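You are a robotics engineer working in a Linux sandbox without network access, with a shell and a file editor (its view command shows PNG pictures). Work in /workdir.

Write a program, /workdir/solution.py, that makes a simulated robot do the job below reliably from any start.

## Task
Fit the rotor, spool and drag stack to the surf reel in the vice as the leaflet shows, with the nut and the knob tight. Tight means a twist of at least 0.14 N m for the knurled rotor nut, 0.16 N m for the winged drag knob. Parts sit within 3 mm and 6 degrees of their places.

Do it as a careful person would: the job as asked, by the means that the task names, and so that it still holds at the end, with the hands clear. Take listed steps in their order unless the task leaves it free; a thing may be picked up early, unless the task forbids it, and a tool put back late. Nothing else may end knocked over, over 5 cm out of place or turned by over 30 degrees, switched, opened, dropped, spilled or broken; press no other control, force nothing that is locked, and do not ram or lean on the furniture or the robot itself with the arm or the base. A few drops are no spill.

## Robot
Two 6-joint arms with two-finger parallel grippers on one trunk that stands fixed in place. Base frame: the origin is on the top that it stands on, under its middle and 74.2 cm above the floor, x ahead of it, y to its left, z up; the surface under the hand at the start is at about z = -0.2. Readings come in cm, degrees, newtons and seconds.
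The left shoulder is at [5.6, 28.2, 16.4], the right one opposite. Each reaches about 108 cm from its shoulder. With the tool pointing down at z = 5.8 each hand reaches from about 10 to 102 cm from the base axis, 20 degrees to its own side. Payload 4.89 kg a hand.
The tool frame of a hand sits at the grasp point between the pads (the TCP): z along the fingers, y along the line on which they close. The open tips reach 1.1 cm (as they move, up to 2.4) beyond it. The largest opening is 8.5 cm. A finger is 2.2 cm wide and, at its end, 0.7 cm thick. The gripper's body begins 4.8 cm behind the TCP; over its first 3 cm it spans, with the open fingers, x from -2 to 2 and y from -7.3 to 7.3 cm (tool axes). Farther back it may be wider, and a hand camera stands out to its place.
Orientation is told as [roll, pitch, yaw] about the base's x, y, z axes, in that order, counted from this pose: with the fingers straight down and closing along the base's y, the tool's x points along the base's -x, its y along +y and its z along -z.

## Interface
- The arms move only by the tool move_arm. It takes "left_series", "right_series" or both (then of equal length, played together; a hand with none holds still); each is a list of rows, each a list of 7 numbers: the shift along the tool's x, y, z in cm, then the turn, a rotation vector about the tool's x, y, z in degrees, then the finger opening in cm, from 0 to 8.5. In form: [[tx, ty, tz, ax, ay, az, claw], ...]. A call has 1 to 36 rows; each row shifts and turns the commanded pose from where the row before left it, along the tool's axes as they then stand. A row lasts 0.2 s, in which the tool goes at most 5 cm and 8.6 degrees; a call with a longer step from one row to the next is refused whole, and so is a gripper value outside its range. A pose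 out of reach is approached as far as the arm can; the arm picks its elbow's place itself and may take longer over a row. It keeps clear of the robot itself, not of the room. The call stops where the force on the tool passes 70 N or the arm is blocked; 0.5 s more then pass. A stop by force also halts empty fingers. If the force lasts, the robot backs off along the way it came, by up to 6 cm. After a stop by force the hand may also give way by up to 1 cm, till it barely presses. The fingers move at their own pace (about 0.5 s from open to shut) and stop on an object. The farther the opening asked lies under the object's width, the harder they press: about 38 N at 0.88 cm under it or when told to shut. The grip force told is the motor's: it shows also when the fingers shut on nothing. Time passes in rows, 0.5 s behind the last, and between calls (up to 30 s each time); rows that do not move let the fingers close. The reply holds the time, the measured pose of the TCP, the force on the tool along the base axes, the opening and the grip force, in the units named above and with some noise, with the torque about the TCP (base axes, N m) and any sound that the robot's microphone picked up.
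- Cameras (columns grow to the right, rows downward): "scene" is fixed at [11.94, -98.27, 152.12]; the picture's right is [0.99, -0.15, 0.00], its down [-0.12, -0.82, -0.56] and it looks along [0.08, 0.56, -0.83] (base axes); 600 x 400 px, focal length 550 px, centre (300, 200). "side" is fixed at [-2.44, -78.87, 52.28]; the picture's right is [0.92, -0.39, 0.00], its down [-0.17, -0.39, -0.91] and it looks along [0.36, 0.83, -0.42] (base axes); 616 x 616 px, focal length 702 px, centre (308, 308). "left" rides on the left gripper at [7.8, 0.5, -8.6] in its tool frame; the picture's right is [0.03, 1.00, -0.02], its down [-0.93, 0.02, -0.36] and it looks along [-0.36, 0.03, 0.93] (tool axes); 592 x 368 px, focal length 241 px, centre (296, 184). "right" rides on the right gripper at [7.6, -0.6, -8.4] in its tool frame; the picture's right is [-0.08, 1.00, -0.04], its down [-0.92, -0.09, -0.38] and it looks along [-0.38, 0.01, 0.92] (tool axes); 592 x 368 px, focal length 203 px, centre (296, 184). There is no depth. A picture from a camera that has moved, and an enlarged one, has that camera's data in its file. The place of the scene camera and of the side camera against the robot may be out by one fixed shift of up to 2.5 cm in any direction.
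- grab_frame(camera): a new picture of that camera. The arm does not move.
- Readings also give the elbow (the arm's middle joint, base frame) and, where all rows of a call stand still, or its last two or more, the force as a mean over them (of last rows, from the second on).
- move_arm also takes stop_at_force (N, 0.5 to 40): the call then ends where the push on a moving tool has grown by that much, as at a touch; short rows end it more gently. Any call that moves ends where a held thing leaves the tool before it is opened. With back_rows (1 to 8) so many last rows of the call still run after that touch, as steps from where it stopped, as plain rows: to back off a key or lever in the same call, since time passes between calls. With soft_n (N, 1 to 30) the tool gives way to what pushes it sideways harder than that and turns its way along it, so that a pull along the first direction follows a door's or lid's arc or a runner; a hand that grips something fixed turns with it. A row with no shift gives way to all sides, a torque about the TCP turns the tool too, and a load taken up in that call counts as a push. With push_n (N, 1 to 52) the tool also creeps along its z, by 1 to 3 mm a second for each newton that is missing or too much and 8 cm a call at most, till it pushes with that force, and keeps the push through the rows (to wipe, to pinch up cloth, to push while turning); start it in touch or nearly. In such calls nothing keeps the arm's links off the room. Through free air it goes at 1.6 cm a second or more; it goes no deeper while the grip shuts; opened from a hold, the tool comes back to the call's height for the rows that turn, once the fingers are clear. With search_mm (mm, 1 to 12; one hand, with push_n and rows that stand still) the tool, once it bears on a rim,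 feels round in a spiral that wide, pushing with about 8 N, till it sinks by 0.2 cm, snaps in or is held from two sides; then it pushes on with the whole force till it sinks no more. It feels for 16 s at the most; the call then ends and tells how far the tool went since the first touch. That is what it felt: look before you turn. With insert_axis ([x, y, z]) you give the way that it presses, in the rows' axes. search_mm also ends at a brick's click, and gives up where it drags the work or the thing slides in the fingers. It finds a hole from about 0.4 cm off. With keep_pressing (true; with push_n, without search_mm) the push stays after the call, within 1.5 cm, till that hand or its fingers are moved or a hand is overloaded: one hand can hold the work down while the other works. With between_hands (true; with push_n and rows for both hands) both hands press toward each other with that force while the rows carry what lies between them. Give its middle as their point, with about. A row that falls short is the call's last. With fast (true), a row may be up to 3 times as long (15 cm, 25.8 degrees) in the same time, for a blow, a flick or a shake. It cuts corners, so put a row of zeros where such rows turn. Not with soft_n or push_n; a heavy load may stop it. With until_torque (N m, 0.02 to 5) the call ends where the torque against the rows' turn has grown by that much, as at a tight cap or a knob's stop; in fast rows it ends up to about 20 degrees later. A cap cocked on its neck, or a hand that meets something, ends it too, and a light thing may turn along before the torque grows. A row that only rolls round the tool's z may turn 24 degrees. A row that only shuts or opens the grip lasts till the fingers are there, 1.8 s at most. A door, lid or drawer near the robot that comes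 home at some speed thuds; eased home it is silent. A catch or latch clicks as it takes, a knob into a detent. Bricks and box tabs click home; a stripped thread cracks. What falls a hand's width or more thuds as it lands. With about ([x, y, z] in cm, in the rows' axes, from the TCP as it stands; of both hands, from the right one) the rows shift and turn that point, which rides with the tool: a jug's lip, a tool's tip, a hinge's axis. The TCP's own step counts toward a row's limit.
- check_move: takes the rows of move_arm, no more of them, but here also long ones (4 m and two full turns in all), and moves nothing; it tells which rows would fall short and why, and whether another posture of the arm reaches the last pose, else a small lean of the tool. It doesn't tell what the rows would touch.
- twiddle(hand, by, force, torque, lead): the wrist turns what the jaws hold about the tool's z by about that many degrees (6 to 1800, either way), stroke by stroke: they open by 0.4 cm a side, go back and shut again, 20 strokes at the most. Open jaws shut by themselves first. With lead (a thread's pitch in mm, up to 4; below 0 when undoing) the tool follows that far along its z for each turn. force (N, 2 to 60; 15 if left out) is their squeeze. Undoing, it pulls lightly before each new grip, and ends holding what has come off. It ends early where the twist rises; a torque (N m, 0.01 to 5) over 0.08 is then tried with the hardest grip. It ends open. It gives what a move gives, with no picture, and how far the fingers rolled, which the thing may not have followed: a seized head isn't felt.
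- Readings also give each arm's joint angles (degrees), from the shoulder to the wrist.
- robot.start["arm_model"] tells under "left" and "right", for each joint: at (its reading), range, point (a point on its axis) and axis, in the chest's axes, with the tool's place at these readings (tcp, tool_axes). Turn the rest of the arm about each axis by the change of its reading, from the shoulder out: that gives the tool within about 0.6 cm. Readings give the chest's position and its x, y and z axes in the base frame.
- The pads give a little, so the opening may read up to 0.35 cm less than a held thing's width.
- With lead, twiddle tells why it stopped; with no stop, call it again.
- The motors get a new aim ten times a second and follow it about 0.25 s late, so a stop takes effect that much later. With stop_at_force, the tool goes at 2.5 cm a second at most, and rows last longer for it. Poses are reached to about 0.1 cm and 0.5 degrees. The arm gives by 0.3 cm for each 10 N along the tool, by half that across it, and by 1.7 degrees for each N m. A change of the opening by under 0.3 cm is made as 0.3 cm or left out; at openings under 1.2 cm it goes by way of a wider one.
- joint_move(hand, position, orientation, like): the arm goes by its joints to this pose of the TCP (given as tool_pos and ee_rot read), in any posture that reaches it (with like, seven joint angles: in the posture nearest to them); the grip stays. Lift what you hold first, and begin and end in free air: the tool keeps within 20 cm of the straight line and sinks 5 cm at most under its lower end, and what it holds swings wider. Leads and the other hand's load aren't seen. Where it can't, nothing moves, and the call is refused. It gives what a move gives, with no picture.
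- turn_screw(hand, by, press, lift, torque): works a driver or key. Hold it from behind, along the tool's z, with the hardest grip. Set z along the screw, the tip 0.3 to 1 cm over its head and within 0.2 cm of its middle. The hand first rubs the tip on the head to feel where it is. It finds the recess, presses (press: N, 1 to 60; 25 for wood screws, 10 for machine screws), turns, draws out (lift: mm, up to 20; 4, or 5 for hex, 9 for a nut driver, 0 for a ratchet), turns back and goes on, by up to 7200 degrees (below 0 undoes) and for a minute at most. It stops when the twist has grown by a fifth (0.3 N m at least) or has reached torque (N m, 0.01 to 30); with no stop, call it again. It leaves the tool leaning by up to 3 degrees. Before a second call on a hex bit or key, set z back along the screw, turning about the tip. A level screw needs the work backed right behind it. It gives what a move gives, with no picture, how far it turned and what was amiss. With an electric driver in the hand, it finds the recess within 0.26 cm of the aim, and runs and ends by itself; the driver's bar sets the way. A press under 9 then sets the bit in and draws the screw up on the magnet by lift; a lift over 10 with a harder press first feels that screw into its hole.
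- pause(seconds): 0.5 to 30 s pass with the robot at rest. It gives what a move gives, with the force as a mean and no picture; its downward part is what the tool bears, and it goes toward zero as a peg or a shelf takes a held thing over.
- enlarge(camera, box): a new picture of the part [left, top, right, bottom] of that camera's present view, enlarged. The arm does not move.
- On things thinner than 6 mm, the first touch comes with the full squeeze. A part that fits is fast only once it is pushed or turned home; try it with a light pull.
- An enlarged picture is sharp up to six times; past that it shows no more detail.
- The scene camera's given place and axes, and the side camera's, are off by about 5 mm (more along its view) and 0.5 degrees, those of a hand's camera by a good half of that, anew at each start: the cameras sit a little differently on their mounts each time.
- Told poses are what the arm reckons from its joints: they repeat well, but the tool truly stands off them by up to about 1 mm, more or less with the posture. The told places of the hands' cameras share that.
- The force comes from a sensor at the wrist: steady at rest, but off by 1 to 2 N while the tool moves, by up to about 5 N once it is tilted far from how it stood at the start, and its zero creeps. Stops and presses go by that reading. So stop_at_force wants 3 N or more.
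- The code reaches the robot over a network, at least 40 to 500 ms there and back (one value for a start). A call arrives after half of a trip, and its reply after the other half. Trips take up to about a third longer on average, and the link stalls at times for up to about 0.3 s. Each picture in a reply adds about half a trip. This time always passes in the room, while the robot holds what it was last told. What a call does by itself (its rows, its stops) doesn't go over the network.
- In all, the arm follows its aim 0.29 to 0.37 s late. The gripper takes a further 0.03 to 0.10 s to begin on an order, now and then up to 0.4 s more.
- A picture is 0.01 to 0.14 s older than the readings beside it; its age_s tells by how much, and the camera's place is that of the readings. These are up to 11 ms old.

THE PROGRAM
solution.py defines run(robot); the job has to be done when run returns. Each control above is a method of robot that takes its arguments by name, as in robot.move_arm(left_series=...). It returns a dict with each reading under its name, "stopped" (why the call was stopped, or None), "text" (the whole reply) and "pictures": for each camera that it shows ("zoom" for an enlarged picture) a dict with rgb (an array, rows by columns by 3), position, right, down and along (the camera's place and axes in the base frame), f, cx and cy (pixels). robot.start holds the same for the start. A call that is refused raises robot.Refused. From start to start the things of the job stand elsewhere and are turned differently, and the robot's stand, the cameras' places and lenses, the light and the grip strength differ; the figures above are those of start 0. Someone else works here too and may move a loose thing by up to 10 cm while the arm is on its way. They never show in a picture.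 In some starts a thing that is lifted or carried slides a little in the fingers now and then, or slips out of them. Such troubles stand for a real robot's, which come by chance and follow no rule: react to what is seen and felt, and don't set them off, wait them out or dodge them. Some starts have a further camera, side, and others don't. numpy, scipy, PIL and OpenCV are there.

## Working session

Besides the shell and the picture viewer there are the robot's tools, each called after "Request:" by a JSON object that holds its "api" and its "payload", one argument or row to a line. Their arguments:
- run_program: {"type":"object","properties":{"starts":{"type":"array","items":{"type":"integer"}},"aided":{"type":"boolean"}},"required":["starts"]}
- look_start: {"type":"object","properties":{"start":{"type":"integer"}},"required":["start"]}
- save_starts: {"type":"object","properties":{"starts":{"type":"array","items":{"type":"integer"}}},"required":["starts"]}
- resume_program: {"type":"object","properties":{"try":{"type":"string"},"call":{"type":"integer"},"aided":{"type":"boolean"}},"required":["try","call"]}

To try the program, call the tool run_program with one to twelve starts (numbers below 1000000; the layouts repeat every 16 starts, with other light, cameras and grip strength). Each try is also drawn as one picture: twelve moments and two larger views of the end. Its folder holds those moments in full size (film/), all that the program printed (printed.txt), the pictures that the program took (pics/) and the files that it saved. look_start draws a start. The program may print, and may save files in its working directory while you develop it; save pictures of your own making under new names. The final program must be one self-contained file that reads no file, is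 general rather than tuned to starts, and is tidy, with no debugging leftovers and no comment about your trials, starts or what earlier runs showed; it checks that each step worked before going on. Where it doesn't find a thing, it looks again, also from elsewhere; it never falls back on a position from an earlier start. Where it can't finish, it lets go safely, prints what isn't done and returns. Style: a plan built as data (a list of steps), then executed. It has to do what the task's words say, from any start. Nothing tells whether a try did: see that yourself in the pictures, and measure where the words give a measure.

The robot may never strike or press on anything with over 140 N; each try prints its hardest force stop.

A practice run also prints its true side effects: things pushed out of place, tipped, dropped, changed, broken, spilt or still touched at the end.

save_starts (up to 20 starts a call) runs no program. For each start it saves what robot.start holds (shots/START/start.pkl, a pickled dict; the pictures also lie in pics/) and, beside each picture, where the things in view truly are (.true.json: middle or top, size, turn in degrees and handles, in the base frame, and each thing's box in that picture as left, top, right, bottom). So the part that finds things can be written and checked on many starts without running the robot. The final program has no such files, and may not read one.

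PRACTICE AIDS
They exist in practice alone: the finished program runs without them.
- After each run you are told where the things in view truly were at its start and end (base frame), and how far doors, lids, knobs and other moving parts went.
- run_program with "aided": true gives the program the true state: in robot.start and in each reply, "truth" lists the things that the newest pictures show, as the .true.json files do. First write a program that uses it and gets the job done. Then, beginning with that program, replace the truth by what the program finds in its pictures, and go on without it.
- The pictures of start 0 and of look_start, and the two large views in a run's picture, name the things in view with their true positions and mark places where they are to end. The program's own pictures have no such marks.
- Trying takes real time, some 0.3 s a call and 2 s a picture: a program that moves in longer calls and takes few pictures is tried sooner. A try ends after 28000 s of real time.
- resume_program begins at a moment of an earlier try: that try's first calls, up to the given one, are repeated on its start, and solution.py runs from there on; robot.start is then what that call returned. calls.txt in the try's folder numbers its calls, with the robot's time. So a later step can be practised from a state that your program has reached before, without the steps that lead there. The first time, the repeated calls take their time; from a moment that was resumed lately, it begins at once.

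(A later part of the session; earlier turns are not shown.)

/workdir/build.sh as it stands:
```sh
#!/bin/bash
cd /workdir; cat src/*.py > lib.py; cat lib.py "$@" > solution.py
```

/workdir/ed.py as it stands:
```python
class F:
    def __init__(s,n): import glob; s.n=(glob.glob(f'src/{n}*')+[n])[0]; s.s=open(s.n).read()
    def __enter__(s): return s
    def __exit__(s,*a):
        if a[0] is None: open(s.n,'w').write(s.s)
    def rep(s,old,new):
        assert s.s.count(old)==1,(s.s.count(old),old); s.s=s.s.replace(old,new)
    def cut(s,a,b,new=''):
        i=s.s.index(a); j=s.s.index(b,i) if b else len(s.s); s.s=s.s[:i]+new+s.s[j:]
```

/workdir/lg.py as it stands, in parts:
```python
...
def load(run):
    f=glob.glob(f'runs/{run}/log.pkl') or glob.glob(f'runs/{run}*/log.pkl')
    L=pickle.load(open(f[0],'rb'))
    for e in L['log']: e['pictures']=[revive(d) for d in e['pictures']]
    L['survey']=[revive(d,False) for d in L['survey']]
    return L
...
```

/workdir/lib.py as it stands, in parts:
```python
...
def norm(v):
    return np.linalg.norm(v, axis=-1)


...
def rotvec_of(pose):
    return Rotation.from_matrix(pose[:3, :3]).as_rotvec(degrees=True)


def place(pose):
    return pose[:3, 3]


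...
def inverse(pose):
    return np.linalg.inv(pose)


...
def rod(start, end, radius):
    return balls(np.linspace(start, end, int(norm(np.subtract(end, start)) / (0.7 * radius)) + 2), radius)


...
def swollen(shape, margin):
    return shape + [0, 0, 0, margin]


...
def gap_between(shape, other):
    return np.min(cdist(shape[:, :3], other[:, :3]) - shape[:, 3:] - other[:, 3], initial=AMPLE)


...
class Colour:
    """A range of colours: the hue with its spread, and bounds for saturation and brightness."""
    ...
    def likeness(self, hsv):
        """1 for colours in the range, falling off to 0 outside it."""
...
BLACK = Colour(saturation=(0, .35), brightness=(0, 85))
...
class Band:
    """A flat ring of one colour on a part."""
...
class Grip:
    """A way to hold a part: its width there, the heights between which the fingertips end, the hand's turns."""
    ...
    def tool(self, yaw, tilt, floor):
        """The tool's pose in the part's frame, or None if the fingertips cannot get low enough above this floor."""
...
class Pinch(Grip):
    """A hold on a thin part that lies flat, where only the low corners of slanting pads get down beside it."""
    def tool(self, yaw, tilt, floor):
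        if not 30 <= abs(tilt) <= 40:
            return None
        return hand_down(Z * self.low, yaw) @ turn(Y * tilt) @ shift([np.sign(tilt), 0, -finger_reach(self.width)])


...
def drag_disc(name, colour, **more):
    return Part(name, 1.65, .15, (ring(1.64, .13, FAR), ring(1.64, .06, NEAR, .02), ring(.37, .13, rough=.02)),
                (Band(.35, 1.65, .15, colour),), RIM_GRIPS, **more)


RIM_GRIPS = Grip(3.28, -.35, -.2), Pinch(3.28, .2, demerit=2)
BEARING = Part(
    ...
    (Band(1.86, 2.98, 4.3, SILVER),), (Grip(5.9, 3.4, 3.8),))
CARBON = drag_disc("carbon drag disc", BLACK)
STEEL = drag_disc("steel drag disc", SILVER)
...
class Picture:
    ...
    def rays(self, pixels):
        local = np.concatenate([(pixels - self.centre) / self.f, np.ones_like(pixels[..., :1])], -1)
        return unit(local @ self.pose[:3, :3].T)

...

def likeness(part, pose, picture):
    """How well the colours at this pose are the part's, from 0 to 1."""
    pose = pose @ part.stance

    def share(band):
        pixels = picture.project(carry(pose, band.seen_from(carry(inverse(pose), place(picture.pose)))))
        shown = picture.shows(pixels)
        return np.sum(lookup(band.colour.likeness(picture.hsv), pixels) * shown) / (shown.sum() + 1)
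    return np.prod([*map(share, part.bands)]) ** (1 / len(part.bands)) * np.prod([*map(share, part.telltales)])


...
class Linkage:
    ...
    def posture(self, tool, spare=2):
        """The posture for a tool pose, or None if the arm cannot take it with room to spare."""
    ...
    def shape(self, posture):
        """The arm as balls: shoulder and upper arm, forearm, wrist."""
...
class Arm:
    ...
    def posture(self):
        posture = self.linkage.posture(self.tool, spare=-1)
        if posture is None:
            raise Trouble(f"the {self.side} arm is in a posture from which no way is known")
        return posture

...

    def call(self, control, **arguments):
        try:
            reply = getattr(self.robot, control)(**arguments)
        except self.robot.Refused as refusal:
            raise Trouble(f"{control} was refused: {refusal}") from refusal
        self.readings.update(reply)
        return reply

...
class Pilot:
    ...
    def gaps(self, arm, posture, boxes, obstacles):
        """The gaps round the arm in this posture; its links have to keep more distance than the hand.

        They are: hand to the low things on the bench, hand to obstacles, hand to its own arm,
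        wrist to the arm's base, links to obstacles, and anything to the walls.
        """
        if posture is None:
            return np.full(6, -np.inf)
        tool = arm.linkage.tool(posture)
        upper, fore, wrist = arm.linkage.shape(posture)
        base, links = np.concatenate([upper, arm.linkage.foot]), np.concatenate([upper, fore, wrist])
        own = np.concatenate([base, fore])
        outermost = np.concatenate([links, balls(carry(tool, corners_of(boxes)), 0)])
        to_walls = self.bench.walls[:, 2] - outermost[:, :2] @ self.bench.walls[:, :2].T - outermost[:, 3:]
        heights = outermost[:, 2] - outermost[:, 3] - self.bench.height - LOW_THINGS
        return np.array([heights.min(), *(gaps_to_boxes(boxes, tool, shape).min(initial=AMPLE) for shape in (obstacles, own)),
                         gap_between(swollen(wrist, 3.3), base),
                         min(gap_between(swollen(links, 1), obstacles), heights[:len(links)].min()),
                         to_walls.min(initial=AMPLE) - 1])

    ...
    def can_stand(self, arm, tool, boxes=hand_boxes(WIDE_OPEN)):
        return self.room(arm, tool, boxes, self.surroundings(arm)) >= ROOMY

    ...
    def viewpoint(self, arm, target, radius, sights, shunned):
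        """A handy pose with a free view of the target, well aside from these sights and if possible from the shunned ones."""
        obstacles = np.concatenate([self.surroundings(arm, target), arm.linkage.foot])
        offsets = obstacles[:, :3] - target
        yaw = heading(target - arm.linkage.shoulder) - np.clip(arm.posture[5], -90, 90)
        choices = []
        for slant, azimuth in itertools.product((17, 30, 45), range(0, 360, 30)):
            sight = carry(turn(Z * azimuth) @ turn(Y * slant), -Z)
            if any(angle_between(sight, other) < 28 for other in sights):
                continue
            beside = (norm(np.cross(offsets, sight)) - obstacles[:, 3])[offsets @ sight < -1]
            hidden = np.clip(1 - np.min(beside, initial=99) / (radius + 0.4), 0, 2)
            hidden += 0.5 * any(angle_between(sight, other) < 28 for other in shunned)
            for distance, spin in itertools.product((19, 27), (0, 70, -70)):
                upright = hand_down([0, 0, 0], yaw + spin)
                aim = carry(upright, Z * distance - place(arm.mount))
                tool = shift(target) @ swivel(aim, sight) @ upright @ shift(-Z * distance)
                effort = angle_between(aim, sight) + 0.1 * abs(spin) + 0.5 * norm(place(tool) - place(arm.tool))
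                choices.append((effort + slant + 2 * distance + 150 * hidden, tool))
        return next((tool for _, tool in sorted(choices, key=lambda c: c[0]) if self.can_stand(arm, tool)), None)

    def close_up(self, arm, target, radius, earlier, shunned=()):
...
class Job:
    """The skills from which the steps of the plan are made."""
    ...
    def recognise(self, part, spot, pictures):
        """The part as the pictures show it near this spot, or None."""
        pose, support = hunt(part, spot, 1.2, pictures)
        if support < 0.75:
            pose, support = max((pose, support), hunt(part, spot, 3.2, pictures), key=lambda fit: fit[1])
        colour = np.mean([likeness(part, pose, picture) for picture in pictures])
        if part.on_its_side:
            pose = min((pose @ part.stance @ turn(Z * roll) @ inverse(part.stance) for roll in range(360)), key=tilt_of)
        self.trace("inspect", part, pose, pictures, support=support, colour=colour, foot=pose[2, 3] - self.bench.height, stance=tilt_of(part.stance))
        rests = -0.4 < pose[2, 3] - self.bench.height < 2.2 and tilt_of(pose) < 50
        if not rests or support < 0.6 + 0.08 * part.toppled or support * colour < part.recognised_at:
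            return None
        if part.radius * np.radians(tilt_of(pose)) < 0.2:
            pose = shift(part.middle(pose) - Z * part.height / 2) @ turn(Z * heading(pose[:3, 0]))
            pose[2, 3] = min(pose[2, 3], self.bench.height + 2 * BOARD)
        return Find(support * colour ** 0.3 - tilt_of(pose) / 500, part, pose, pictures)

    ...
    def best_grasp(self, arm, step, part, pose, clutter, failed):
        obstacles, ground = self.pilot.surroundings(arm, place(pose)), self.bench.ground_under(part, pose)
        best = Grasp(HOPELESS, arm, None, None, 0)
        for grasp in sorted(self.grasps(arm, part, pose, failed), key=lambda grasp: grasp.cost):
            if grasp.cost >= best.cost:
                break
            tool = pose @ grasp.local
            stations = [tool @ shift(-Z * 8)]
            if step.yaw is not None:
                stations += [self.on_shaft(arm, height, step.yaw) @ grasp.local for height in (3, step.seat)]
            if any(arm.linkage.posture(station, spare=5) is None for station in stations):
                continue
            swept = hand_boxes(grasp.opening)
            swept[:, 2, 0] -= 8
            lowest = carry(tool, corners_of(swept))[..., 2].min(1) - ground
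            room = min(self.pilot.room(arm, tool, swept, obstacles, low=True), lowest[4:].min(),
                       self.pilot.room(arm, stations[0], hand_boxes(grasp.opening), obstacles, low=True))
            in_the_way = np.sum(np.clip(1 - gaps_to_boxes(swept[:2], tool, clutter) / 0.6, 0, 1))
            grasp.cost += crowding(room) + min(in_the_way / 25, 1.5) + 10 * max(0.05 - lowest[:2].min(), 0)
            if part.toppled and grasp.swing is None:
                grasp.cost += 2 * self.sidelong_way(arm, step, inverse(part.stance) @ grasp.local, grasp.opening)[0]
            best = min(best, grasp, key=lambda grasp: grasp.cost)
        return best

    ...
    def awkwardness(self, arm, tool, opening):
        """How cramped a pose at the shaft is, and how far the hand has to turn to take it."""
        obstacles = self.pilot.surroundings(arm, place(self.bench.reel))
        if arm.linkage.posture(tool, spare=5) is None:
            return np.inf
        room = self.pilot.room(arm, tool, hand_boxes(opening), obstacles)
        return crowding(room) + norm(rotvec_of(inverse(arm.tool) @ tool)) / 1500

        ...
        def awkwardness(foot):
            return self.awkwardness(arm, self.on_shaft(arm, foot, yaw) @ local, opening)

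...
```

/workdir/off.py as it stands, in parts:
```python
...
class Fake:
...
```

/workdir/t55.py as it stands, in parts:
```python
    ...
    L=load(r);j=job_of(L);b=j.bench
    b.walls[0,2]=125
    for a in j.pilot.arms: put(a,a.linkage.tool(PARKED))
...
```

```bash
cd /workdir && python - <<'E'
from ed import F
with F('c') as f:
    f.rep('def likeness(part, pose, picture):','def likeness(part, pose, picture, telltales=()):')
    f.rep('np.prod([*map(share, part.telltales)])','np.prod([*map(share, telltales)])')
with F('b2') as f:
    f.rep('CARBON = drag_disc("carbon drag disc", BLACK)','CARBON = drag_disc("carbon drag disc", BLACK, telltales=(Band(1.7, 2.1, .15, Colour(brightness=(70, 1000))),))')
    f.rep('RIM_GRIPS = Grip(3.28, -.35, -.2), Pinch(3.28, .2, demerit=2)','RIM_GRIPS = Grip(3.28, -.35, -.2), Grip(3.28, -.35, -.2, demerit=1.2, ahead=.8), Pinch(3.28, .2, demerit=2)')
    f.rep('if not 30 <= abs(tilt) <= 40:','if floor < -0.3 or not 30 <= abs(tilt) <= 40:')
with F('g') as f:
    f.rep('colour = np.mean([likeness(part, pose, picture) for picture in pictures])','colour = np.mean([likeness(part, pose, picture, part.telltales) for picture in pictures])')
    f.rep('''            if part.toppled and grasp.swing is None:
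                grasp.cost += 2''','''            grasp.cost += sum(self.awkwardness(arm, station, grasp.opening) for station in stations[1:])
            if part.toppled and grasp.swing is None:
                grasp.cost += 2''')
with F('f') as f:
    f.rep('''        return next((tool for _, tool in sorted(choices, key=lambda c: c[0]) if self.can_stand(arm, tool)), None)
''','''        tools = (tool for _, tool in sorted(choices, key=lambda choice: choice[0]) if self.can_stand(arm, tool))
        return next((tool for tool in tools if arm.sees_past_itself(tool, target)), None)
''')
    f.rep('''        to_walls = self.bench.walls[:, 2] - outermost[:, :2] @ self.bench.walls[:, :2].T - outermost[:, 3:]
''','''        widest = np.concatenate([outermost, swollen(fore, 1.2)])
        to_walls = self.bench.walls[:, 2] - widest[:, :2] @ self.bench.walls[:, :2].T - widest[:, 3:]
''')
with F('e') as f:
    f.rep('''    def call(self, control, **arguments):''','''    def sees_past_itself(self, tool, target):
        """Whether, with the tool at this pose, the arm's own links leave the camera a view of the target."""
        links = np.concatenate(self.linkage.shape(self.linkage.posture(tool)))
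        return gap_between(rod(place(tool @ self.mount), target, 1), links) > 0

    def call(self, control, **arguments):''')
E
./build.sh x_trace.py; cat > t59.py <<'E'
from off import *
import glob
for d in sorted(sum([glob.glob(f'runs/{r}_*') for r in sys.argv[1:]],[])):
    L=load(d[5:]);j=Job(Fake(L['start']),[]);out=[]
    for i,e in enumerate(L['log']):
        if e['tag']=='inspect':
            for p in e['pictures']:
                arm=min(j.pilot.arms,key=lambda a:norm(rotvec_of(inverse(p.tool@a.mount)@p.told))+norm(place(inverse(p.tool@a.mount)@p.told)))
                target=place(p.pose)+p.rays(p.size/2.)*25
                links=np.concatenate(arm.linkage.shape(arm.linkage.posture(p.tool,-1)))
                out.append((round(float(gap_between(rod(place(p.pose),target,1),links)),1),i,round(float(e['values']['colour']),2)))
    print(d,len(out),sum(o[0]<0 for o in out),sorted(out)[:14])
E
python t59.py 050 043
```

```text
runs/043_start2001 28 0 [(0.0, 122, 0.77), (4.0, 2, 0.99), (4.0, 2, 0.99), (4.0, 10, 0.99), (4.0, 10, 0.99), (4.0, 18, 1.0), (4.0, 18, 1.0), (4.0, 26, 1.0), (4.0, 26, 1.0), (4.0, 36, 0.99), (4.0, 36, 0.99), (4.0, 62, 0.99), (4.0, 62, 0.99), (4.0, 70, 1.0)]
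runs/043_start2009 40 0 [(3.0, 49, 0.99), (4.0, 3, 0.99), (4.0, 3, 0.99), (4.0, 11, 0.99), (4.0, 11, 0.99), (4.0, 15, 0.99), (4.0, 15, 0.99), (4.0, 16, 0.89), (4.0, 16, 0.89), (4.0, 17, 0.02), (4.0, 17, 0.02), (4.0, 21, 0.99), (4.0, 21, 0.99), (4.0, 22, 0.97)]
runs/043_start2014 34 0 [(4.0, 2, 0.99), (4.0, 2, 0.99), (4.0, 10, 0.98), (4.0, 10, 0.98), (4.0, 18, 1.0), (4.0, 18, 1.0), (4.0, 26, 0.76), (4.0, 26, 0.76), (4.0, 36, 0.99), (4.0, 36, 0.99), (4.0, 63, 0.99), (4.0, 63, 0.99), (4.0, 71, 1.0), (4.0, 71, 1.0)]
runs/050_start3001 392 53 [(-6.1, 681, 0.5), (-6.1, 682, 0.5), (-5.9, 342, 0.5), (-5.9, 351, 0.5), (-5.9, 352, 0.5), (-5.8, 373, 0.5), (-5.8, 374, 0.5), (-5.2, 538, 0.5), (-5.2, 539, 0.5), (-5.1, 678, 0.5), (-5.1, 679, 0.5), (-4.9, 353, 0.5), (-4.9, 354, 0.5), (-4.1, 451, 0.5)]
runs/050_start3014 32 0 [(4.0, 3, 0.99), (4.0, 3, 0.99), (4.0, 11, 0.99), (4.0, 11, 0.99), (4.0, 19, 1.0), (4.0, 19, 1.0), (4.0, 27, 1.0), (4.0, 27, 1.0), (4.0, 37, 0.99), (4.0, 37, 0.99), (4.0, 78, 0.99), (4.0, 78, 0.99), (4.0, 86, 1.0), (4.0, 86, 1.0)]
runs/050_start4025 144 9 [(-4.1, 232, 0.5), (-4.1, 233, 0.5), (-2.2, 280, 0.5), (-2.2, 281, 0.5), (-2.1, 255, 0.5), (-2.1, 256, 0.46), (-2.0, 211, 0.5), (-1.3, 300, 0.68), (-1.3, 301, 0.68), (0.3, 252, 0.99), (0.3, 253, 0.99), (0.6, 263, 0.99), (0.6, 264, 0.99), (1.8, 298, 0.0)]
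runs/050_start4073 138 10 [(-4.7, 152, 0.5), (-4.7, 153, 0.5), (-4.6, 141, 0.5), (-4.6, 172, 0.5), (-4.6, 173, 0.5), (-3.2, 178, 0.5), (-3.2, 179, 0.5), (-2.8, 156, 0.5), (-2.8, 157, 0.5), (-2.5, 137, 0.5), (4.0, 3, 0.99), (4.0, 3, 0.99), (4.0, 11, 0.82), (4.0, 11, 0.82)]
```

```bash
cd /workdir && sed -i 's/target, 1), links) > 0/target, 1.5), links) > 0/' src/e_arm.py && ./build.sh x_trace.py && sed -i 's/    b.walls\[0,2\]=125//; s/for c,o in L\[.seen.\]: tr/for c,o in L["seen"]:\n        if c<60: tr/' t55.py && time python t55.py 050_start3001 050_start4025 050_start4073 | cut -c1-170 | grep -E "rotor|disc|plate|knob|Try|AFT"
```

```text
surf reel rotor[84. 27.] [84.  27.2  0.6] view l True True view r True True [l Grip c0.2 t0 swNone] down -0.8 down -7.5
knurled rotor nut[57.  4.] [57.1  4.2 -0.2] view l True True view r True True [r Grip c0.0 t0 swNone] down -0.8 down -4.7
carbon drag disc[40. 28.] [39.7  28.3   1.43] view l True True view r True True [l Grip c0.5 t20 swNone] down -0.8 down -2.7
steel drag disc[41. 35.] [41.4  35.1   1.43] view l True True view r True True [l Grip c0.5 t20 swNone] down -0.8 down -2.6
carbon drag disc[33. 30.] [33.2  29.9   1.43] view l True True view r True True [r Grip c1.0 t20 swNone] down -0.8 down -2.4
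bronze drag disc[35. 37.] [34.9  36.7   1.43] view l True True view r True True [r Grip c1.6 t20 swNone] down -0.8 down -2.3
carbon drag disc[27. 32.] [26.8  31.5   1.43] view r True False view l True True [l Grip c2.2 t40 swNone] down -0.8 down -2.1
pressure plate[28. 38.] [28.4 38.3  1.4] view l True True view r True False [l Grip c2.1 t40 swNone] down -0.8 down -1.9
winged drag knob[26.  1.] [26.3   0.8  -0.15] view l True False view r True True [r Grip c0.2 t0 swNone] down -0.7 down -0.7
surf reel rotor[84. 27.] [84.  27.2  0.9] view l True True view r True True [l Grip c0.2 t0 swNone] down -0.8 down -7.5
knurled rotor nut[57.  4.] [57.1  4.2  0. ] view l True True view r True True [r Grip c0.0 t0 swNone] down -0.8 down -4.7
carbon drag disc[40. 28.] [39.7  28.3   1.62] view l True True view r True True [l Grip c0.5 t20 swNone] down -0.8 down -2.7
steel drag disc[41. 35.] [41.4  35.1   1.62] view l True True view r True True [l Grip c0.5 t20 swNone] down -0.8 down -2.6
carbon drag disc[33. 30.] [33.2  29.9   1.62] view l True True view r True True [r Grip c0.7 t20 swNone] down -0.8 down -2.4
bronze drag disc[35. 37.] [34.9  36.7   1.62] view l True True view r True True [r Grip c0.9 t20 swNone] down -0.8 down -2.3
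carbon drag disc[27. 32.] [26.8  31.5   1.62] view r True True view l True True [r Grip c1.8 t20 swNone] down -0.8 down -2.1
pressure plate[28. 38.] [28.4 38.3  1.6] view l True True view r True False [l Grip c2.2 t40 swNone] down -0.8 down -2.0
winged drag knob[26.  1.] [26.3   0.8   0.05] view l True False view r True True [r Grip c0.2 t0 swNone] down -0.7 down -0.7
surf reel rotor[84. 27.] [84.  27.2  0.6] view l True True view r True True [l Grip c0.2 t0 swNone] down -0.8 down -7.5
knurled rotor nut[57.  4.] [57.1  4.2 -0.2] view l True True view r True True [r Grip c0.0 t0 swNone] down -0.8 down -4.7
carbon drag disc[40. 28.] [39.7  28.3   1.43] view l True True view r True True [l Grip c0.5 t20 swNone] down -0.8 down -2.7
steel drag disc[41. 35.] [41.4  35.1   1.43] view l True True view r True True [l Grip c0.5 t20 swNone] down -0.8 down -2.6
carbon drag disc[33. 30.] [33.2  29.9   1.43] view l True True view r True True [r Grip c0.8 t20 swNone] down -0.8 down -2.4
bronze drag disc[35. 37.] [34.9  36.7   1.43] view l True True view r True True [r Grip c1.3 t20 swNone] down -0.8 down -2.3
carbon drag disc[27. 32.] [26.8  31.5   1.43] view r True False view l True True [l Grip c2.2 t40 swNone] down -0.8 down -2.1
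pressure plate[28. 38.] [28.4 38.3  1.4] view l True True view r True False [l Grip c2.1 t40 swNone] down -0.8 down -1.9
winged drag knob[26.  1.] [26.3   0.8  -0.25] view l True False view r True True [r Grip c0.2 t0 swNone] down -0.7 down -0.7
real	2m59.450s
user	2m58.630s
sys	0m0.940s
```

Request:
{"api": "run_program", "payload": {
  "starts": [3001,4025,4073,4121,9,165,169,172,174,166,160,171],
  "aided": true
}}

```text
start 3001: the program ran to its end; ended at 3297 s after 1575 calls; force stops 0; side effects: none; picture: runs/051_start3001/film.png
truly, at the start (base frame, cm): pinion bearing middle [70.4, 16.3, 1.4], turned -15.0 degrees; roller clutch middle [52.0, 16.6, 0.6], turned -88.0 degrees; clutch hood middle [77.6, 2.7, 0.8], turned -153.0 degrees; surf reel rotor middle [84.0, 27.2, 3.5], turned -85.0 degrees; click wheel middle [46.1, 27.4, 0.2], turned 0.0 degrees; surf reel spool middle [92.5, 32.2, 2.0], turned -113.0 degrees; carbon drag disc middle [39.7, 28.3, 1.5], turned -4.0 degrees; steel drag disc middle [41.4, 35.1, 1.5], turned 161.0 degrees; carbon drag disc middle [33.2, 29.9, 1.5], turned -7.0 degrees; bronze drag disc middle [34.9, 36.7, 1.5], turned -179.0 degrees; carbon drag disc middle [26.8, 31.5, 1.5], turned -9.0 degrees; pressure plate middle [28.4, 38.3, 1.7], turned 168.0 degrees; knurled rotor nut middle [57.1, 4.2, 0.5], turned -11.0 degrees; winged drag knob middle [26.3, 0.8, 1.0], turned -87.0 degrees; white parts board middle [33.3, 30.3, 0.8], turned -14.0 degrees; leaflet middle [57.2, 56.9, 13.1], turned -8.0 degrees
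truly, at the end (base frame, cm): pinion bearing middle [55.3, 22.9, 8.8], turned -7.0 degrees; roller clutch middle [55.2, 22.9, 10.0], turned -99.0 degrees; clutch hood middle [55.3, 22.9, 9.8], turned -170.0 degrees; surf reel rotor middle [55.3, 23.7, 12.0], turned -6.0 degrees; click wheel middle [55.2, 22.9, 13.0], turned -116.0 degrees; surf reel spool middle [55.2, 22.9, 13.4], turned 136.0 degrees; carbon drag disc middle [55.3, 22.9, 14.2], turned -9.0 degrees; steel drag disc middle [55.2, 22.9, 14.0], turned 135.0 degrees; carbon drag disc middle [55.2, 22.9, 13.9], turned -28.0 degrees; bronze drag disc middle [55.2, 22.9, 14.3], turned 131.0 degrees; carbon drag disc middle [55.3, 22.9, 14.5], turned -12.0 degrees; pressure plate middle [55.3, 22.9, 14.9], turned 168.0 degrees; knurled rotor nut middle [55.2, 22.9, 11.9], turned -1.0 degrees; winged drag knob middle [55.2, 22.9, 16.4], turned -83.0 degrees

start 4025: the program ran to its end; ended at 2675 s after 1327 calls; force stops 0; side effects: none; picture: runs/051_start4025/film.png
truly, at the start (base frame, cm): pinion bearing middle [70.4, 16.3, 1.6], turned -15.0 degrees; roller clutch middle [52.0, 16.6, 0.8], turned -88.0 degrees; clutch hood middle [77.6, 2.7, 1.0], turned -153.0 degrees; surf reel rotor middle [84.0, 27.2, 3.8], turned -85.0 degrees; click wheel middle [46.1, 27.4, 0.4], turned 0.0 degrees; surf reel spool middle [92.5, 32.2, 2.2], turned -113.0 degrees; carbon drag disc middle [39.7, 28.3, 1.7], turned -4.0 degrees; steel drag disc middle [41.4, 35.1, 1.7], turned 161.0 degrees; carbon drag disc middle [33.2, 29.9, 1.7], turned -7.0 degrees; bronze drag disc middle [34.9, 36.7, 1.7], turned -179.0 degrees; carbon drag disc middle [26.8, 31.5, 1.7], turned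 -9.0 degrees; pressure plate middle [28.4, 38.3, 1.9], turned 168.0 degrees; knurled rotor nut middle [57.1, 4.2, 0.7], turned -11.0 degrees; winged drag knob middle [26.3, 0.8, 1.2], turned -87.0 degrees; white parts board middle [33.3, 30.3, 1.0], turned -14.0 degrees; leaflet middle [55.8, 56.5, 13.3], turned -8.0 degrees
truly, at the end (base frame, cm): pinion bearing middle [55.3, 22.9, 9.0], turned -19.0 degrees; roller clutch middle [55.2, 22.9, 10.2], turned -97.0 degrees; clutch hood middle [55.3, 22.9, 10.0], turned 169.0 degrees; surf reel rotor middle [55.4, 23.7, 12.2], turned -7.0 degrees; click wheel middle [55.2, 22.9, 13.2], turned 104.0 degrees; surf reel spool middle [55.2, 22.9, 13.7], turned -150.0 degrees; carbon drag disc middle [55.3, 22.9, 14.1], turned 64.0 degrees; steel drag disc middle [55.2, 22.9, 14.3], turned 174.0 degrees; carbon drag disc middle [55.2, 22.9, 14.7], turned -75.0 degrees; bronze drag disc middle [55.3, 22.9, 14.6], turned -161.0 degrees; carbon drag disc middle [55.2, 22.9, 14.4], turned 56.0 degrees; pressure plate middle [55.2, 22.9, 15.1], turned -161.0 degrees; knurled rotor nut middle [55.2, 22.9, 12.1], turned 0.0 degrees; winged drag knob middle [55.2, 22.9, 16.6], turned -82.0 degrees

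start 4073: the program ran to its end; ended at 1622 s after 762 calls; force stops 0; side effects: none; picture: runs/051_start4073/film.png
truly, at the start (base frame, cm): pinion bearing middle [70.4, 16.3, 1.4], turned -15.0 degrees; roller clutch middle [52.0, 16.6, 0.6], turned -88.0 degrees; clutch hood middle [77.6, 2.7, 0.7], turned -153.0 degrees; surf reel rotor middle [84.0, 27.2, 3.5], turned -85.0 degrees; click wheel middle [46.1, 27.4, 0.2], turned 0.0 degrees; surf reel spool middle [92.5, 32.2, 2.0], turned -113.0 degrees; carbon drag disc middle [39.7, 28.3, 1.5], turned -4.0 degrees; steel drag disc middle [41.4, 35.1, 1.5], turned 161.0 degrees; carbon drag disc middle [33.2, 29.9, 1.5], turned -7.0 degrees; bronze drag disc middle [34.9, 36.7, 1.5], turned -179.0 degrees; carbon drag disc middle [26.8, 31.5, 1.5], turned -9.0 degrees; pressure plate middle [28.4, 38.3, 1.7], turned 168.0 degrees; knurled rotor nut middle [57.1, 4.2, 0.5], turned -11.0 degrees; winged drag knob middle [26.3, 0.8, 0.9], turned -87.0 degrees; white parts board middle [33.3, 30.3, 0.8], turned -14.0 degrees; leaflet middle [55.0, 56.8, 13.0], turned -8.0 degrees
truly, at the end (base frame, cm): pinion bearing middle [55.2, 22.9, 8.8], turned -9.0 degrees; roller clutch middle [55.3, 22.9, 10.0], turned -85.0 degrees; clutch hood middle [55.3, 22.9, 9.7], turned -68.0 degrees; surf reel rotor middle [55.3, 23.7, 12.0], turned -7.0 degrees; click wheel middle [55.3, 22.9, 13.0], turned -113.0 degrees; surf reel spool middle [55.3, 22.9, 13.4], turned 140.0 degrees; carbon drag disc middle [55.3, 22.9, 14.5], turned -54.0 degrees; steel drag disc middle [55.3, 22.9, 14.0], turned -164.0 degrees; carbon drag disc middle [55.3, 22.9, 13.8], turned -14.0 degrees; bronze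 drag disc middle [55.3, 22.9, 14.3], turned -180.0 degrees; carbon drag disc middle [55.3, 22.9, 14.1], turned 102.0 degrees; pressure plate middle [55.3, 22.9, 14.8], turned -129.0 degrees; knurled rotor nut middle [55.2, 22.9, 11.9], turned 72.0 degrees; winged drag knob middle [55.2, 22.9, 16.3], turned -82.0 degrees

start 4121: the program ran to its end; ended at 2080 s after 981 calls; force stops 0; side effects: none; picture: runs/051_start4121/film.png
truly, at the start (base frame, cm): pinion bearing middle [70.4, 16.3, 1.4], turned -15.0 degrees; roller clutch middle [52.0, 16.6, 0.6], turned -88.0 degrees; clutch hood middle [77.6, 2.7, 0.7], turned -153.0 degrees; surf reel rotor middle [84.0, 27.2, 3.5], turned -85.0 degrees; click wheel middle [46.1, 27.4, 0.2], turned 0.0 degrees; surf reel spool middle [92.5, 32.2, 2.0], turned -113.0 degrees; carbon drag disc middle [39.7, 28.3, 1.5], turned -4.0 degrees; steel drag disc middle [41.4, 35.1, 1.5], turned 161.0 degrees; carbon drag disc middle [33.2, 29.9, 1.5], turned -7.0 degrees; bronze drag disc middle [34.9, 36.7, 1.5], turned -179.0 degrees; carbon drag disc middle [26.8, 31.5, 1.5], turned -9.0 degrees; pressure plate middle [28.4, 38.3, 1.7], turned 168.0 degrees; knurled rotor nut middle [57.1, 4.2, 0.5], turned -11.0 degrees; winged drag knob middle [26.3, 0.8, 0.9], turned -87.0 degrees; white parts board middle [33.3, 30.3, 0.8], turned -14.0 degrees; leaflet middle [56.1, 56.8, 13.1], turned -7.0 degrees
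truly, at the end (base frame, cm): pinion bearing middle [55.2, 22.9, 8.8], turned -25.0 degrees; roller clutch middle [55.2, 22.9, 10.0], turned -92.0 degrees; clutch hood middle [55.3, 22.9, 9.7], turned -144.0 degrees; surf reel rotor middle [55.3, 23.7, 12.0], turned -7.0 degrees; click wheel middle [55.3, 22.9, 13.0], turned -29.0 degrees; surf reel spool middle [55.2, 22.9, 13.4], turned 171.0 degrees; carbon drag disc middle [55.2, 22.9, 14.5], turned 18.0 degrees; steel drag disc middle [55.3, 22.9, 14.0], turned 174.0 degrees; carbon drag disc middle [55.2, 22.9, 14.2], turned -83.0 degrees; bronze drag disc middle [55.3, 22.9, 14.3], turned 146.0 degrees; carbon drag disc middle [55.3, 22.9, 13.9], turned 166.0 degrees; pressure plate middle [55.2, 22.9, 14.8], turned -152.0 degrees; knurled rotor nut middle [55.2, 22.9, 11.9], turned -97.0 degrees; winged drag knob middle [55.2, 22.9, 16.4], turned -97.0 degrees

start 9: the program ran to its end; ended at 1437 s after 888 calls; force stops 0; side effects: none; picture: runs/051_start9/film.png
truly, at the start (base frame, cm): pinion bearing middle [70.4, 16.3, 1.5], turned -15.0 degrees; roller clutch middle [52.0, 16.6, 0.7], turned -88.0 degrees; clutch hood middle [77.6, 2.7, 0.8], turned -153.0 degrees; surf reel rotor middle [84.0, 27.2, 3.6], turned -85.0 degrees; click wheel middle [46.1, 27.4, 0.3], turned 0.0 degrees; surf reel spool middle [92.5, 32.2, 2.1], turned -113.0 degrees; carbon drag disc middle [39.7, 28.3, 1.6], turned -4.0 degrees; steel drag disc middle [41.4, 35.1, 1.6], turned 161.0 degrees; carbon drag disc middle [33.2, 29.9, 1.6], turned -7.0 degrees; bronze drag disc middle [34.9, 36.7, 1.6], turned -179.0 degrees; carbon drag disc middle [26.8, 31.5, 1.6], turned -9.0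 degrees; pressure plate middle [28.4, 38.3, 1.8], turned 168.0 degrees; knurled rotor nut middle [57.1, 4.2, 0.6], turned -11.0 degrees; winged drag knob middle [26.3, 0.8, 1.0], turned -87.0 degrees; white parts board middle [33.3, 30.3, 0.9], turned -14.0 degrees; leaflet middle [56.8, 56.8, 13.1], turned -8.0 degrees
truly, at the end (base frame, cm): pinion bearing middle [55.2, 22.9, 8.9], turned -18.0 degrees; roller clutch middle [55.3, 22.9, 10.1], turned -91.0 degrees; clutch hood middle [55.2, 22.9, 9.8], turned -145.0 degrees; surf reel rotor middle [54.6, 23.2, 12.1], turned 61.0 degrees; click wheel middle [46.1, 27.4, 0.3], turned 0.0 degrees; surf reel spool middle [92.5, 32.2, 2.1], turned -113.0 degrees; carbon drag disc middle [39.7, 28.3, 1.6], turned -4.0 degrees; steel drag disc middle [41.4, 35.1, 1.6], turned 161.0 degrees; carbon drag disc middle [33.2, 29.9, 1.6], turned -7.0 degrees; bronze drag disc middle [34.9, 36.7, 1.6], turned -179.0 degrees; carbon drag disc middle [26.8, 31.5, 1.6], turned -9.0 degrees; pressure plate middle [28.4, 38.3, 1.8], turned 168.0 degrees; knurled rotor nut middle [55.2, 22.9, 12.0], turned -100.0 degrees; winged drag knob middle [26.3, 0.8, 1.0], turned -87.0 degrees

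start 165: the program ran to its end; ended at 1163 s after 649 calls; force stops 0; side effects: none; picture: runs/051_start165/film.png
truly, at the start (base frame, cm): pinion bearing middle [22.6, 14.8, 0.9], turned -94.0 degrees; roller clutch middle [44.5, -9.4, 0.0], turned 143.0 degrees; clutch hood middle [38.8, -0.9, 1.0], turned 151.0 degrees; surf reel rotor middle [9.4, 20.8, 2.2], turned 60.0 degrees; click wheel middle [15.0, 30.9, -0.3], turned -125.0 degrees; surf reel spool middle [28.5, -1.5, 2.2], turned -120.0 degrees; carbon drag disc middle [39.0, 41.7, 0.9], turned -83.0 degrees; steel drag disc middle [37.7, 48.3, 0.9], turned 96.0 degrees; carbon drag disc middle [30.9, 46.9, 0.9], turned -79.0 degrees; bronze drag disc middle [32.0, 40.4, 0.9], turned -60.0 degrees; carbon drag disc middle [29.6, 53.5, 0.9], turned 92.0 degrees; pressure plate middle [36.4, 54.9, 1.2], turned 106.0 degrees; knurled rotor nut middle [29.0, 60.9, 0.0], turned 129.0 degrees; winged drag knob middle [21.7, 23.7, 0.4], turned 164.0 degrees; white parts board middle [29.4, 6.5, 0.1], turned -94.0 degrees; leaflet middle [54.3, 24.0, 12.5], turned -91.0 degrees
truly, at the end (base frame, cm): pinion bearing middle [27.8, 25.3, 8.3], turned -115.0 degrees; roller clutch middle [27.9, 25.2, 9.4], turned 125.0 degrees; clutch hood middle [27.9, 25.2, 9.2], turned 151.0 degrees; surf reel rotor middle [28.6, 25.3, 11.4], turned -91.0 degrees; click wheel middle [27.8, 25.2, 12.4], turned -129.0 degrees; surf reel spool middle [27.8, 25.3, 12.9], turned -69.0 degrees; carbon drag disc middle [27.9, 25.3, 13.9], turned -84.0 degrees; steel drag disc middle [27.9, 25.3, 13.5], turned 112.0 degrees; carbon drag disc middle [27.8, 25.3, 13.6], turned -21.0 degrees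; bronze drag disc middle [27.9, 25.3, 13.8], turned 77.0 degrees; carbon drag disc middle [27.8, 25.3, 13.3], turned 100.0 degrees; pressure plate middle [27.8, 25.3, 14.3], turned 89.0 degrees; knurled rotor nut middle [27.8, 25.3, 11.3], turned 127.0 degrees; winged drag knob middle [27.8, 25.3, 15.8], turned -162.0 degrees

start 169: the program ran to its end; ended at 2120 s after 832 calls; force stops 0; side effects: dg knob on the floor; picture: runs/051_start169/film.png
truly, at the start (base frame, cm): pinion bearing middle [28.2, 18.9, 1.0], turned -105.0 degrees; roller clutch middle [28.4, 37.2, 0.2], turned -178.0 degrees; clutch hood middle [14.5, 11.6, 0.3], turned 117.0 degrees; surf reel rotor middle [39.0, 5.2, 3.1], turned -175.0 degrees; click wheel middle [39.2, 43.1, -0.2], turned -90.0 degrees; surf reel spool middle [44.0, -3.3, 1.6], turned 157.0 degrees; carbon drag disc middle [40.2, 49.5, 1.1], turned -94.0 degrees; steel drag disc middle [47.0, 47.8, 1.1], turned 71.0 degrees; carbon drag disc middle [41.7, 56.0, 1.1], turned -97.0 degrees; bronze drag disc middle [48.6, 54.3, 1.1], turned 91.0 degrees; carbon drag disc middle [43.4, 62.4, 1.1], turned -99.0 degrees; pressure plate middle [50.2, 60.8, 1.3], turned 78.0 degrees; knurled rotor nut middle [16.0, 32.1, 0.1], turned -101.0 degrees; winged drag knob middle [12.7, 62.9, 0.5], turned -177.0 degrees; white parts board middle [33.2, 9.4, 0.2], turned -105.0 degrees; worn brown gear middle [39.2, -17.1, 0.1], turned -112.0 degrees
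truly, at the end (base frame, cm): pinion bearing middle [34.8, 33.9, 8.4], turned -121.0 degrees; roller clutch middle [34.8, 34.0, 9.6], turned 177.0 degrees; clutch hood middle [34.8, 34.0, 9.3], turned 105.0 degrees; surf reel rotor middle [35.6, 33.8, 11.6], turned -98.0 degrees; click wheel middle [34.8, 34.0, 12.6], turned -68.0 degrees; surf reel spool middle [34.8, 34.0, 13.0], turned -60.0 degrees; carbon drag disc middle [34.8, 34.0, 13.5], turned -115.0 degrees; steel drag disc middle [34.7, 34.0, 13.6], turned 144.0 degrees; carbon drag disc middle [34.8, 34.0, 13.8], turned -103.0 degrees; bronze drag disc middle [34.8, 34.0, 13.9], turned 93.0 degrees; carbon drag disc middle [34.7, 33.9, 14.1], turned -83.0 degrees; pressure plate middle [34.8, 33.9, 14.4], turned 88.0 degrees; knurled rotor nut middle [34.8, 34.0, 11.5], turned 39.0 degrees; winged drag knob middle [-38.0, 96.4, -73.5], turned -105.0 degrees

start 172: the program ran to its end; ended at 1254 s after 674 calls; force stops 0; side effects: none; picture: runs/051_start172/film.png
truly, at the start (base frame, cm): pinion bearing middle [15.9, -19.6, 0.4], turned 171.0 degrees; roller clutch middle [13.5, 7.2, 0.0], turned 173.0 degrees; clutch hood middle [27.2, -17.0, 0.9], turned 130.0 degrees; surf reel rotor middle [34.0, -12.0, 2.9], turned 26.0 degrees; click wheel middle [39.5, 35.3, -0.4], turned -113.0 degrees; surf reel spool middle [22.9, -12.5, 2.1], turned -179.0 degrees; carbon drag disc middle [36.9, 18.8, 0.8], turned -112.0 degrees; steel drag disc middle [35.9, 12.1, 0.8], turned -117.0 degrees; carbon drag disc middle [31.0, 26.5, 0.8], turned -116.0 degrees; bronze drag disc middle [30.0, 19.9, 0.8], turned 72.0 degrees; carbon drag disc middle [29.0, 13.2, 0.8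], turned -118.0 degrees; pressure plate middle [38.0, 25.4, 1.1], turned 70.0 degrees; knurled rotor nut middle [23.8, 16.5, 0.7], turned 40.0 degrees; winged drag knob middle [5.6, 10.7, 0.3], turned 29.0 degrees; leaflet middle [56.5, 8.4, 12.4], turned -80.0 degrees; white parts board middle [30.4, 19.8, 0.1], turned -99.0 degrees
truly, at the end (base frame, cm): pinion bearing middle [26.9, -0.2, 8.2], turned 130.0 degrees; roller clutch middle [26.8, -0.1, 9.3], turned 172.0 degrees; clutch hood middle [26.8, -0.2, 9.1], turned 121.0 degrees; surf reel rotor middle [27.6, 0.0, 11.3], turned -79.0 degrees; click wheel middle [26.9, -0.2, 12.4], turned -132.0 degrees; surf reel spool middle [26.9, -0.2, 12.8], turned -61.0 degrees; carbon drag disc middle [26.9, -0.1, 13.2], turned -149.0 degrees; steel drag disc middle [26.9, -0.1, 13.4], turned -128.0 degrees; carbon drag disc middle [26.9, -0.2, 13.5], turned -166.0 degrees; bronze drag disc middle [26.9, -0.1, 13.7], turned 33.0 degrees; carbon drag disc middle [26.9, -0.1, 13.8], turned -102.0 degrees; pressure plate middle [26.9, -0.1, 14.2], turned 25.0 degrees; knurled rotor nut middle [26.9, -0.2, 11.3], turned -2.0 degrees; winged drag knob middle [26.9, -0.2, 15.7], turned 34.0 degrees

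start 174: the program ran to its end; ended at 1267 s after 675 calls; force stops 0; side effects: none; picture: runs/051_start174/film.png
truly, at the start (base frame, cm): pinion bearing middle [20.5, -10.2, 1.1], turned 25.0 degrees; roller clutch middle [12.9, -8.7, 0.7], turned 22.0 degrees; clutch hood middle [41.5, -14.5, 0.9], turned 12.0 degrees; surf reel rotor middle [2.9, -19.7, 2.9], turned -83.0 degrees; click wheel middle [29.1, 25.1, 1.1], turned 25.0 degrees; surf reel spool middle [40.3, -25.0, 2.7], turned 132.0 degrees; carbon drag disc middle [36.1, 14.8, 1.6], turned -71.0 degrees; steel drag disc middle [42.3, 22.2, 1.6], turned -74.0 degrees; carbon drag disc middle [35.4, 21.5, 1.6], turned -81.0 degrees; bronze drag disc middle [43.0, 15.5, 1.6], turned -93.0 degrees; carbon drag disc middle [34.7, 28.2, 1.6], turned 99.0 degrees; pressure plate middle [41.8, 28.8, 1.8], turned -70.0 degrees; knurled rotor nut middle [16.4, 4.7, 0.6], turned 176.0 degrees; winged drag knob middle [23.6, 2.2, 1.1], turned 171.0 degrees; leaflet middle [57.4, 1.7, 13.2], turned -93.0 degrees; white parts board middle [35.7, 21.5, 0.9], turned -85.0 degrees
truly, at the end (base frame, cm): pinion bearing middle [27.4, -0.6, 8.9], turned 22.0 degrees; roller clutch middle [27.4, -0.6, 10.1], turned 18.0 degrees; clutch hood middle [27.4, -0.6, 9.9], turned -4.0 degrees; surf reel rotor middle [28.1, -0.7, 12.1], turned -94.0 degrees; click wheel middle [27.3, -0.6, 13.1], turned 17.0 degrees; surf reel spool middle [27.3, -0.6, 13.6], turned 76.0 degrees; carbon drag disc middle [27.4, -0.6, 14.0], turned -133.0 degrees; steel drag disc middle [27.4, -0.6, 14.2], turned -98.0 degrees; carbon drag disc middle [27.3, -0.6, 14.6], turned -85.0 degrees; bronze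 drag disc middle [27.3, -0.6, 14.5], turned -96.0 degrees; carbon drag disc middle [27.4, -0.6, 14.3], turned 112.0 degrees; pressure plate middle [27.3, -0.6, 15.0], turned 4.0 degrees; knurled rotor nut middle [27.3, -0.6, 12.0], turned -118.0 degrees; winged drag knob middle [27.3, -0.6, 16.5], turned 138.0 degrees

start 166: the program ran to its end; ended at 1103 s after 618 calls; force stops 0; side effects: none; picture: runs/051_start166/film.png
truly, at the start (base frame, cm): pinion bearing middle [26.6, -20.2, 0.7], turned -73.0 degrees; roller clutch middle [15.0, -27.5, -0.1], turned 71.0 degrees; clutch hood middle [24.3, -2.1, 0.0], turned -133.0 degrees; surf reel rotor middle [39.8, -13.4, 2.8], turned 110.0 degrees; click wheel middle [35.4, 8.0, -0.5], turned 60.0 degrees; surf reel spool middle [48.1, -23.3, 1.7], turned 41.0 degrees; carbon drag disc middle [24.3, 13.2, 0.8], turned -103.0 degrees; steel drag disc middle [30.6, 20.6, 0.8], turned -66.0 degrees; carbon drag disc middle [23.6, 20.0, 0.8], turned -83.0 degrees; bronze drag disc middle [31.2, 14.0, 0.8], turned -87.0 degrees; carbon drag disc middle [23.0, 26.6, 0.8], turned -73.0 degrees; pressure plate middle [30.0, 27.3, 1.0], turned 112.0 degrees; knurled rotor nut middle [25.1, 33.0, -0.2], turned 167.0 degrees; winged drag knob middle [8.9, 20.3, 0.2], turned -143.0 degrees; leaflet middle [57.3, 7.2, 12.3], turned -83.0 degrees; white parts board middle [24.0, 20.0, 0.1], turned -85.0 degrees
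truly, at the end (base frame, cm): pinion bearing middle [29.0, -2.3, 8.1], turned -77.0 degrees; roller clutch middle [29.0, -2.3, 9.3], turned 64.0 degrees; clutch hood middle [28.9, -2.2, 9.0], turned -138.0 degrees; surf reel rotor middle [29.7, -2.2, 11.3], turned -82.0 degrees; click wheel middle [29.0, -2.3, 12.3], turned 65.0 degrees; surf reel spool middle [29.0, -2.3, 12.7], turned 53.0 degrees; carbon drag disc middle [29.0, -2.3, 13.1], turned -176.0 degrees; steel drag disc middle [29.0, -2.3, 13.3], turned -75.0 degrees; carbon drag disc middle [29.0, -2.3, 13.8], turned -80.0 degrees; bronze drag disc middle [29.0, -2.3, 13.6], turned -105.0 degrees; carbon drag disc middle [29.0, -2.3, 13.4], turned -75.0 degrees; pressure plate middle [29.0, -2.3, 14.1], turned 13.0 degrees; knurled rotor nut middle [29.0, -2.3, 11.2], turned -86.0 degrees; winged drag knob middle [29.0, -2.3, 15.7], turned -151.0 degrees

start 160: the program ran to its end; ended at 1155 s after 643 calls; force stops 0; side effects: none; picture: runs/051_start160/film.png
truly, at the start (base frame, cm): pinion bearing middle [23.6, -10.8, 0.4], turned -33.0 degrees; roller clutch middle [33.2, -3.6, -0.1], turned -152.0 degrees; clutch hood middle [37.7, -36.6, 0.1], turned -1.0 degrees; surf reel rotor middle [39.2, -17.2, 2.9], turned 160.0 degrees; click wheel middle [43.8, 10.5, -0.4], turned 13.0 degrees; surf reel spool middle [25.3, -20.1, 2.1], turned -43.0 degrees; carbon drag disc middle [29.8, 13.8, 0.8], turned -92.0 degrees; steel drag disc middle [28.2, 20.2, 0.8], turned 109.0 degrees; carbon drag disc middle [35.1, 21.8, 0.8], turned -87.0 degrees; bronze drag disc middle [26.7, 26.8, 0.8], turned 98.0 degrees; carbon drag disc middle [36.6, 15.3, 0.8], turned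 118.0 degrees; pressure plate middle [33.6, 28.4, 1.1], turned -63.0 degrees; knurled rotor nut middle [26.6, -4.6, -0.1], turned 18.0 degrees; winged drag knob middle [36.9, 38.9, 0.3], turned -111.0 degrees; leaflet middle [60.1, 1.0, 12.4], turned -81.0 degrees; white parts board middle [28.6, 20.4, 0.1], turned -77.0 degrees
truly, at the end (base frame, cm): pinion bearing middle [28.8, -0.4, 8.2], turned -35.0 degrees; roller clutch middle [28.8, -0.4, 9.3], turned -180.0 degrees; clutch hood middle [28.9, -0.4, 9.1], turned 3.0 degrees; surf reel rotor middle [29.5, -0.3, 11.3], turned -83.0 degrees; click wheel middle [28.8, -0.4, 12.3], turned 40.0 degrees; surf reel spool middle [28.8, -0.4, 12.8], turned -44.0 degrees; carbon drag disc middle [28.8, -0.4, 13.2], turned -69.0 degrees; steel drag disc middle [28.8, -0.4, 13.4], turned 59.0 degrees; carbon drag disc middle [28.8, -0.4, 13.8], turned -81.0 degrees; bronze drag disc middle [28.8, -0.4, 13.7], turned -166.0 degrees; carbon drag disc middle [28.8, -0.4, 13.5], turned 156.0 degrees; pressure plate middle [28.8, -0.4, 14.2], turned -92.0 degrees; knurled rotor nut middle [28.8, -0.4, 11.2], turned -1.0 degrees; winged drag knob middle [28.8, -0.4, 15.7], turned -107.0 degrees

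start 171: the program ran to its end; ended at 1271 s after 682 calls; force stops 0; side effects: none; picture: runs/051_start171/film.png
truly, at the start (base frame, cm): pinion bearing middle [28.0, -7.7, 0.9], turned -38.0 degrees; roller clutch middle [30.3, -36.4, 0.5], turned -83.0 degrees; clutch hood middle [11.5, -9.2, 0.6], turned -93.0 degrees; surf reel rotor middle [19.3, 0.3, 2.6], turned -28.0 degrees; click wheel middle [7.8, -1.8, 0.1], turned -102.0 degrees; surf reel spool middle [37.6, -28.0, 2.7], turned 74.0 degrees; carbon drag disc middle [32.4, 12.2, 1.4], turned 85.0 degrees; steel drag disc middle [32.2, 25.7, 1.4], turned 88.0 degrees; carbon drag disc middle [32.3, 19.0, 1.4], turned -105.0 degrees; bronze drag disc middle [39.3, 19.1, 1.4], turned 88.0 degrees; carbon drag disc middle [39.4, 12.4, 1.4], turned 96.0 degrees; pressure plate middle [39.2, 25.8, 1.6], turned 78.0 degrees; knurled rotor nut middle [18.6, 18.4, 0.4], turned 167.0 degrees; winged drag knob middle [43.1, 35.1, 0.8], turned -39.0 degrees; leaflet middle [56.7, -6.2, 12.9], turned -94.0 degrees; white parts board middle [31.5, -18.3, 0.5], turned -102.0 degrees
truly, at the end (base frame, cm): pinion bearing middle [29.6, -1.6, 8.7], turned -41.0 degrees; roller clutch middle [29.6, -1.6, 9.9], turned -63.0 degrees; clutch hood middle [29.6, -1.6, 9.6], turned -101.0 degrees; surf reel rotor middle [30.3, -1.6, 11.9], turned -92.0 degrees; click wheel middle [29.6, -1.7, 12.9], turned 12.0 degrees; surf reel spool middle [29.6, -1.7, 13.3], turned -28.0 degrees; carbon drag disc middle [29.6, -1.7, 13.7], turned 141.0 degrees; steel drag disc middle [29.5, -1.7, 13.9], turned 102.0 degrees; carbon drag disc middle [29.5, -1.6, 14.0], turned -135.0 degrees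; bronze drag disc middle [29.5, -1.6, 14.2], turned 139.0 degrees; carbon drag disc middle [29.5, -1.7, 14.4], turned 95.0 degrees; pressure plate middle [29.6, -1.6, 14.7], turned -11.0 degrees; knurled rotor nut middle [29.6, -1.6, 11.8], turned 60.0 degrees; winged drag knob middle [29.6, -1.6, 16.3], turned -26.0 degrees
```

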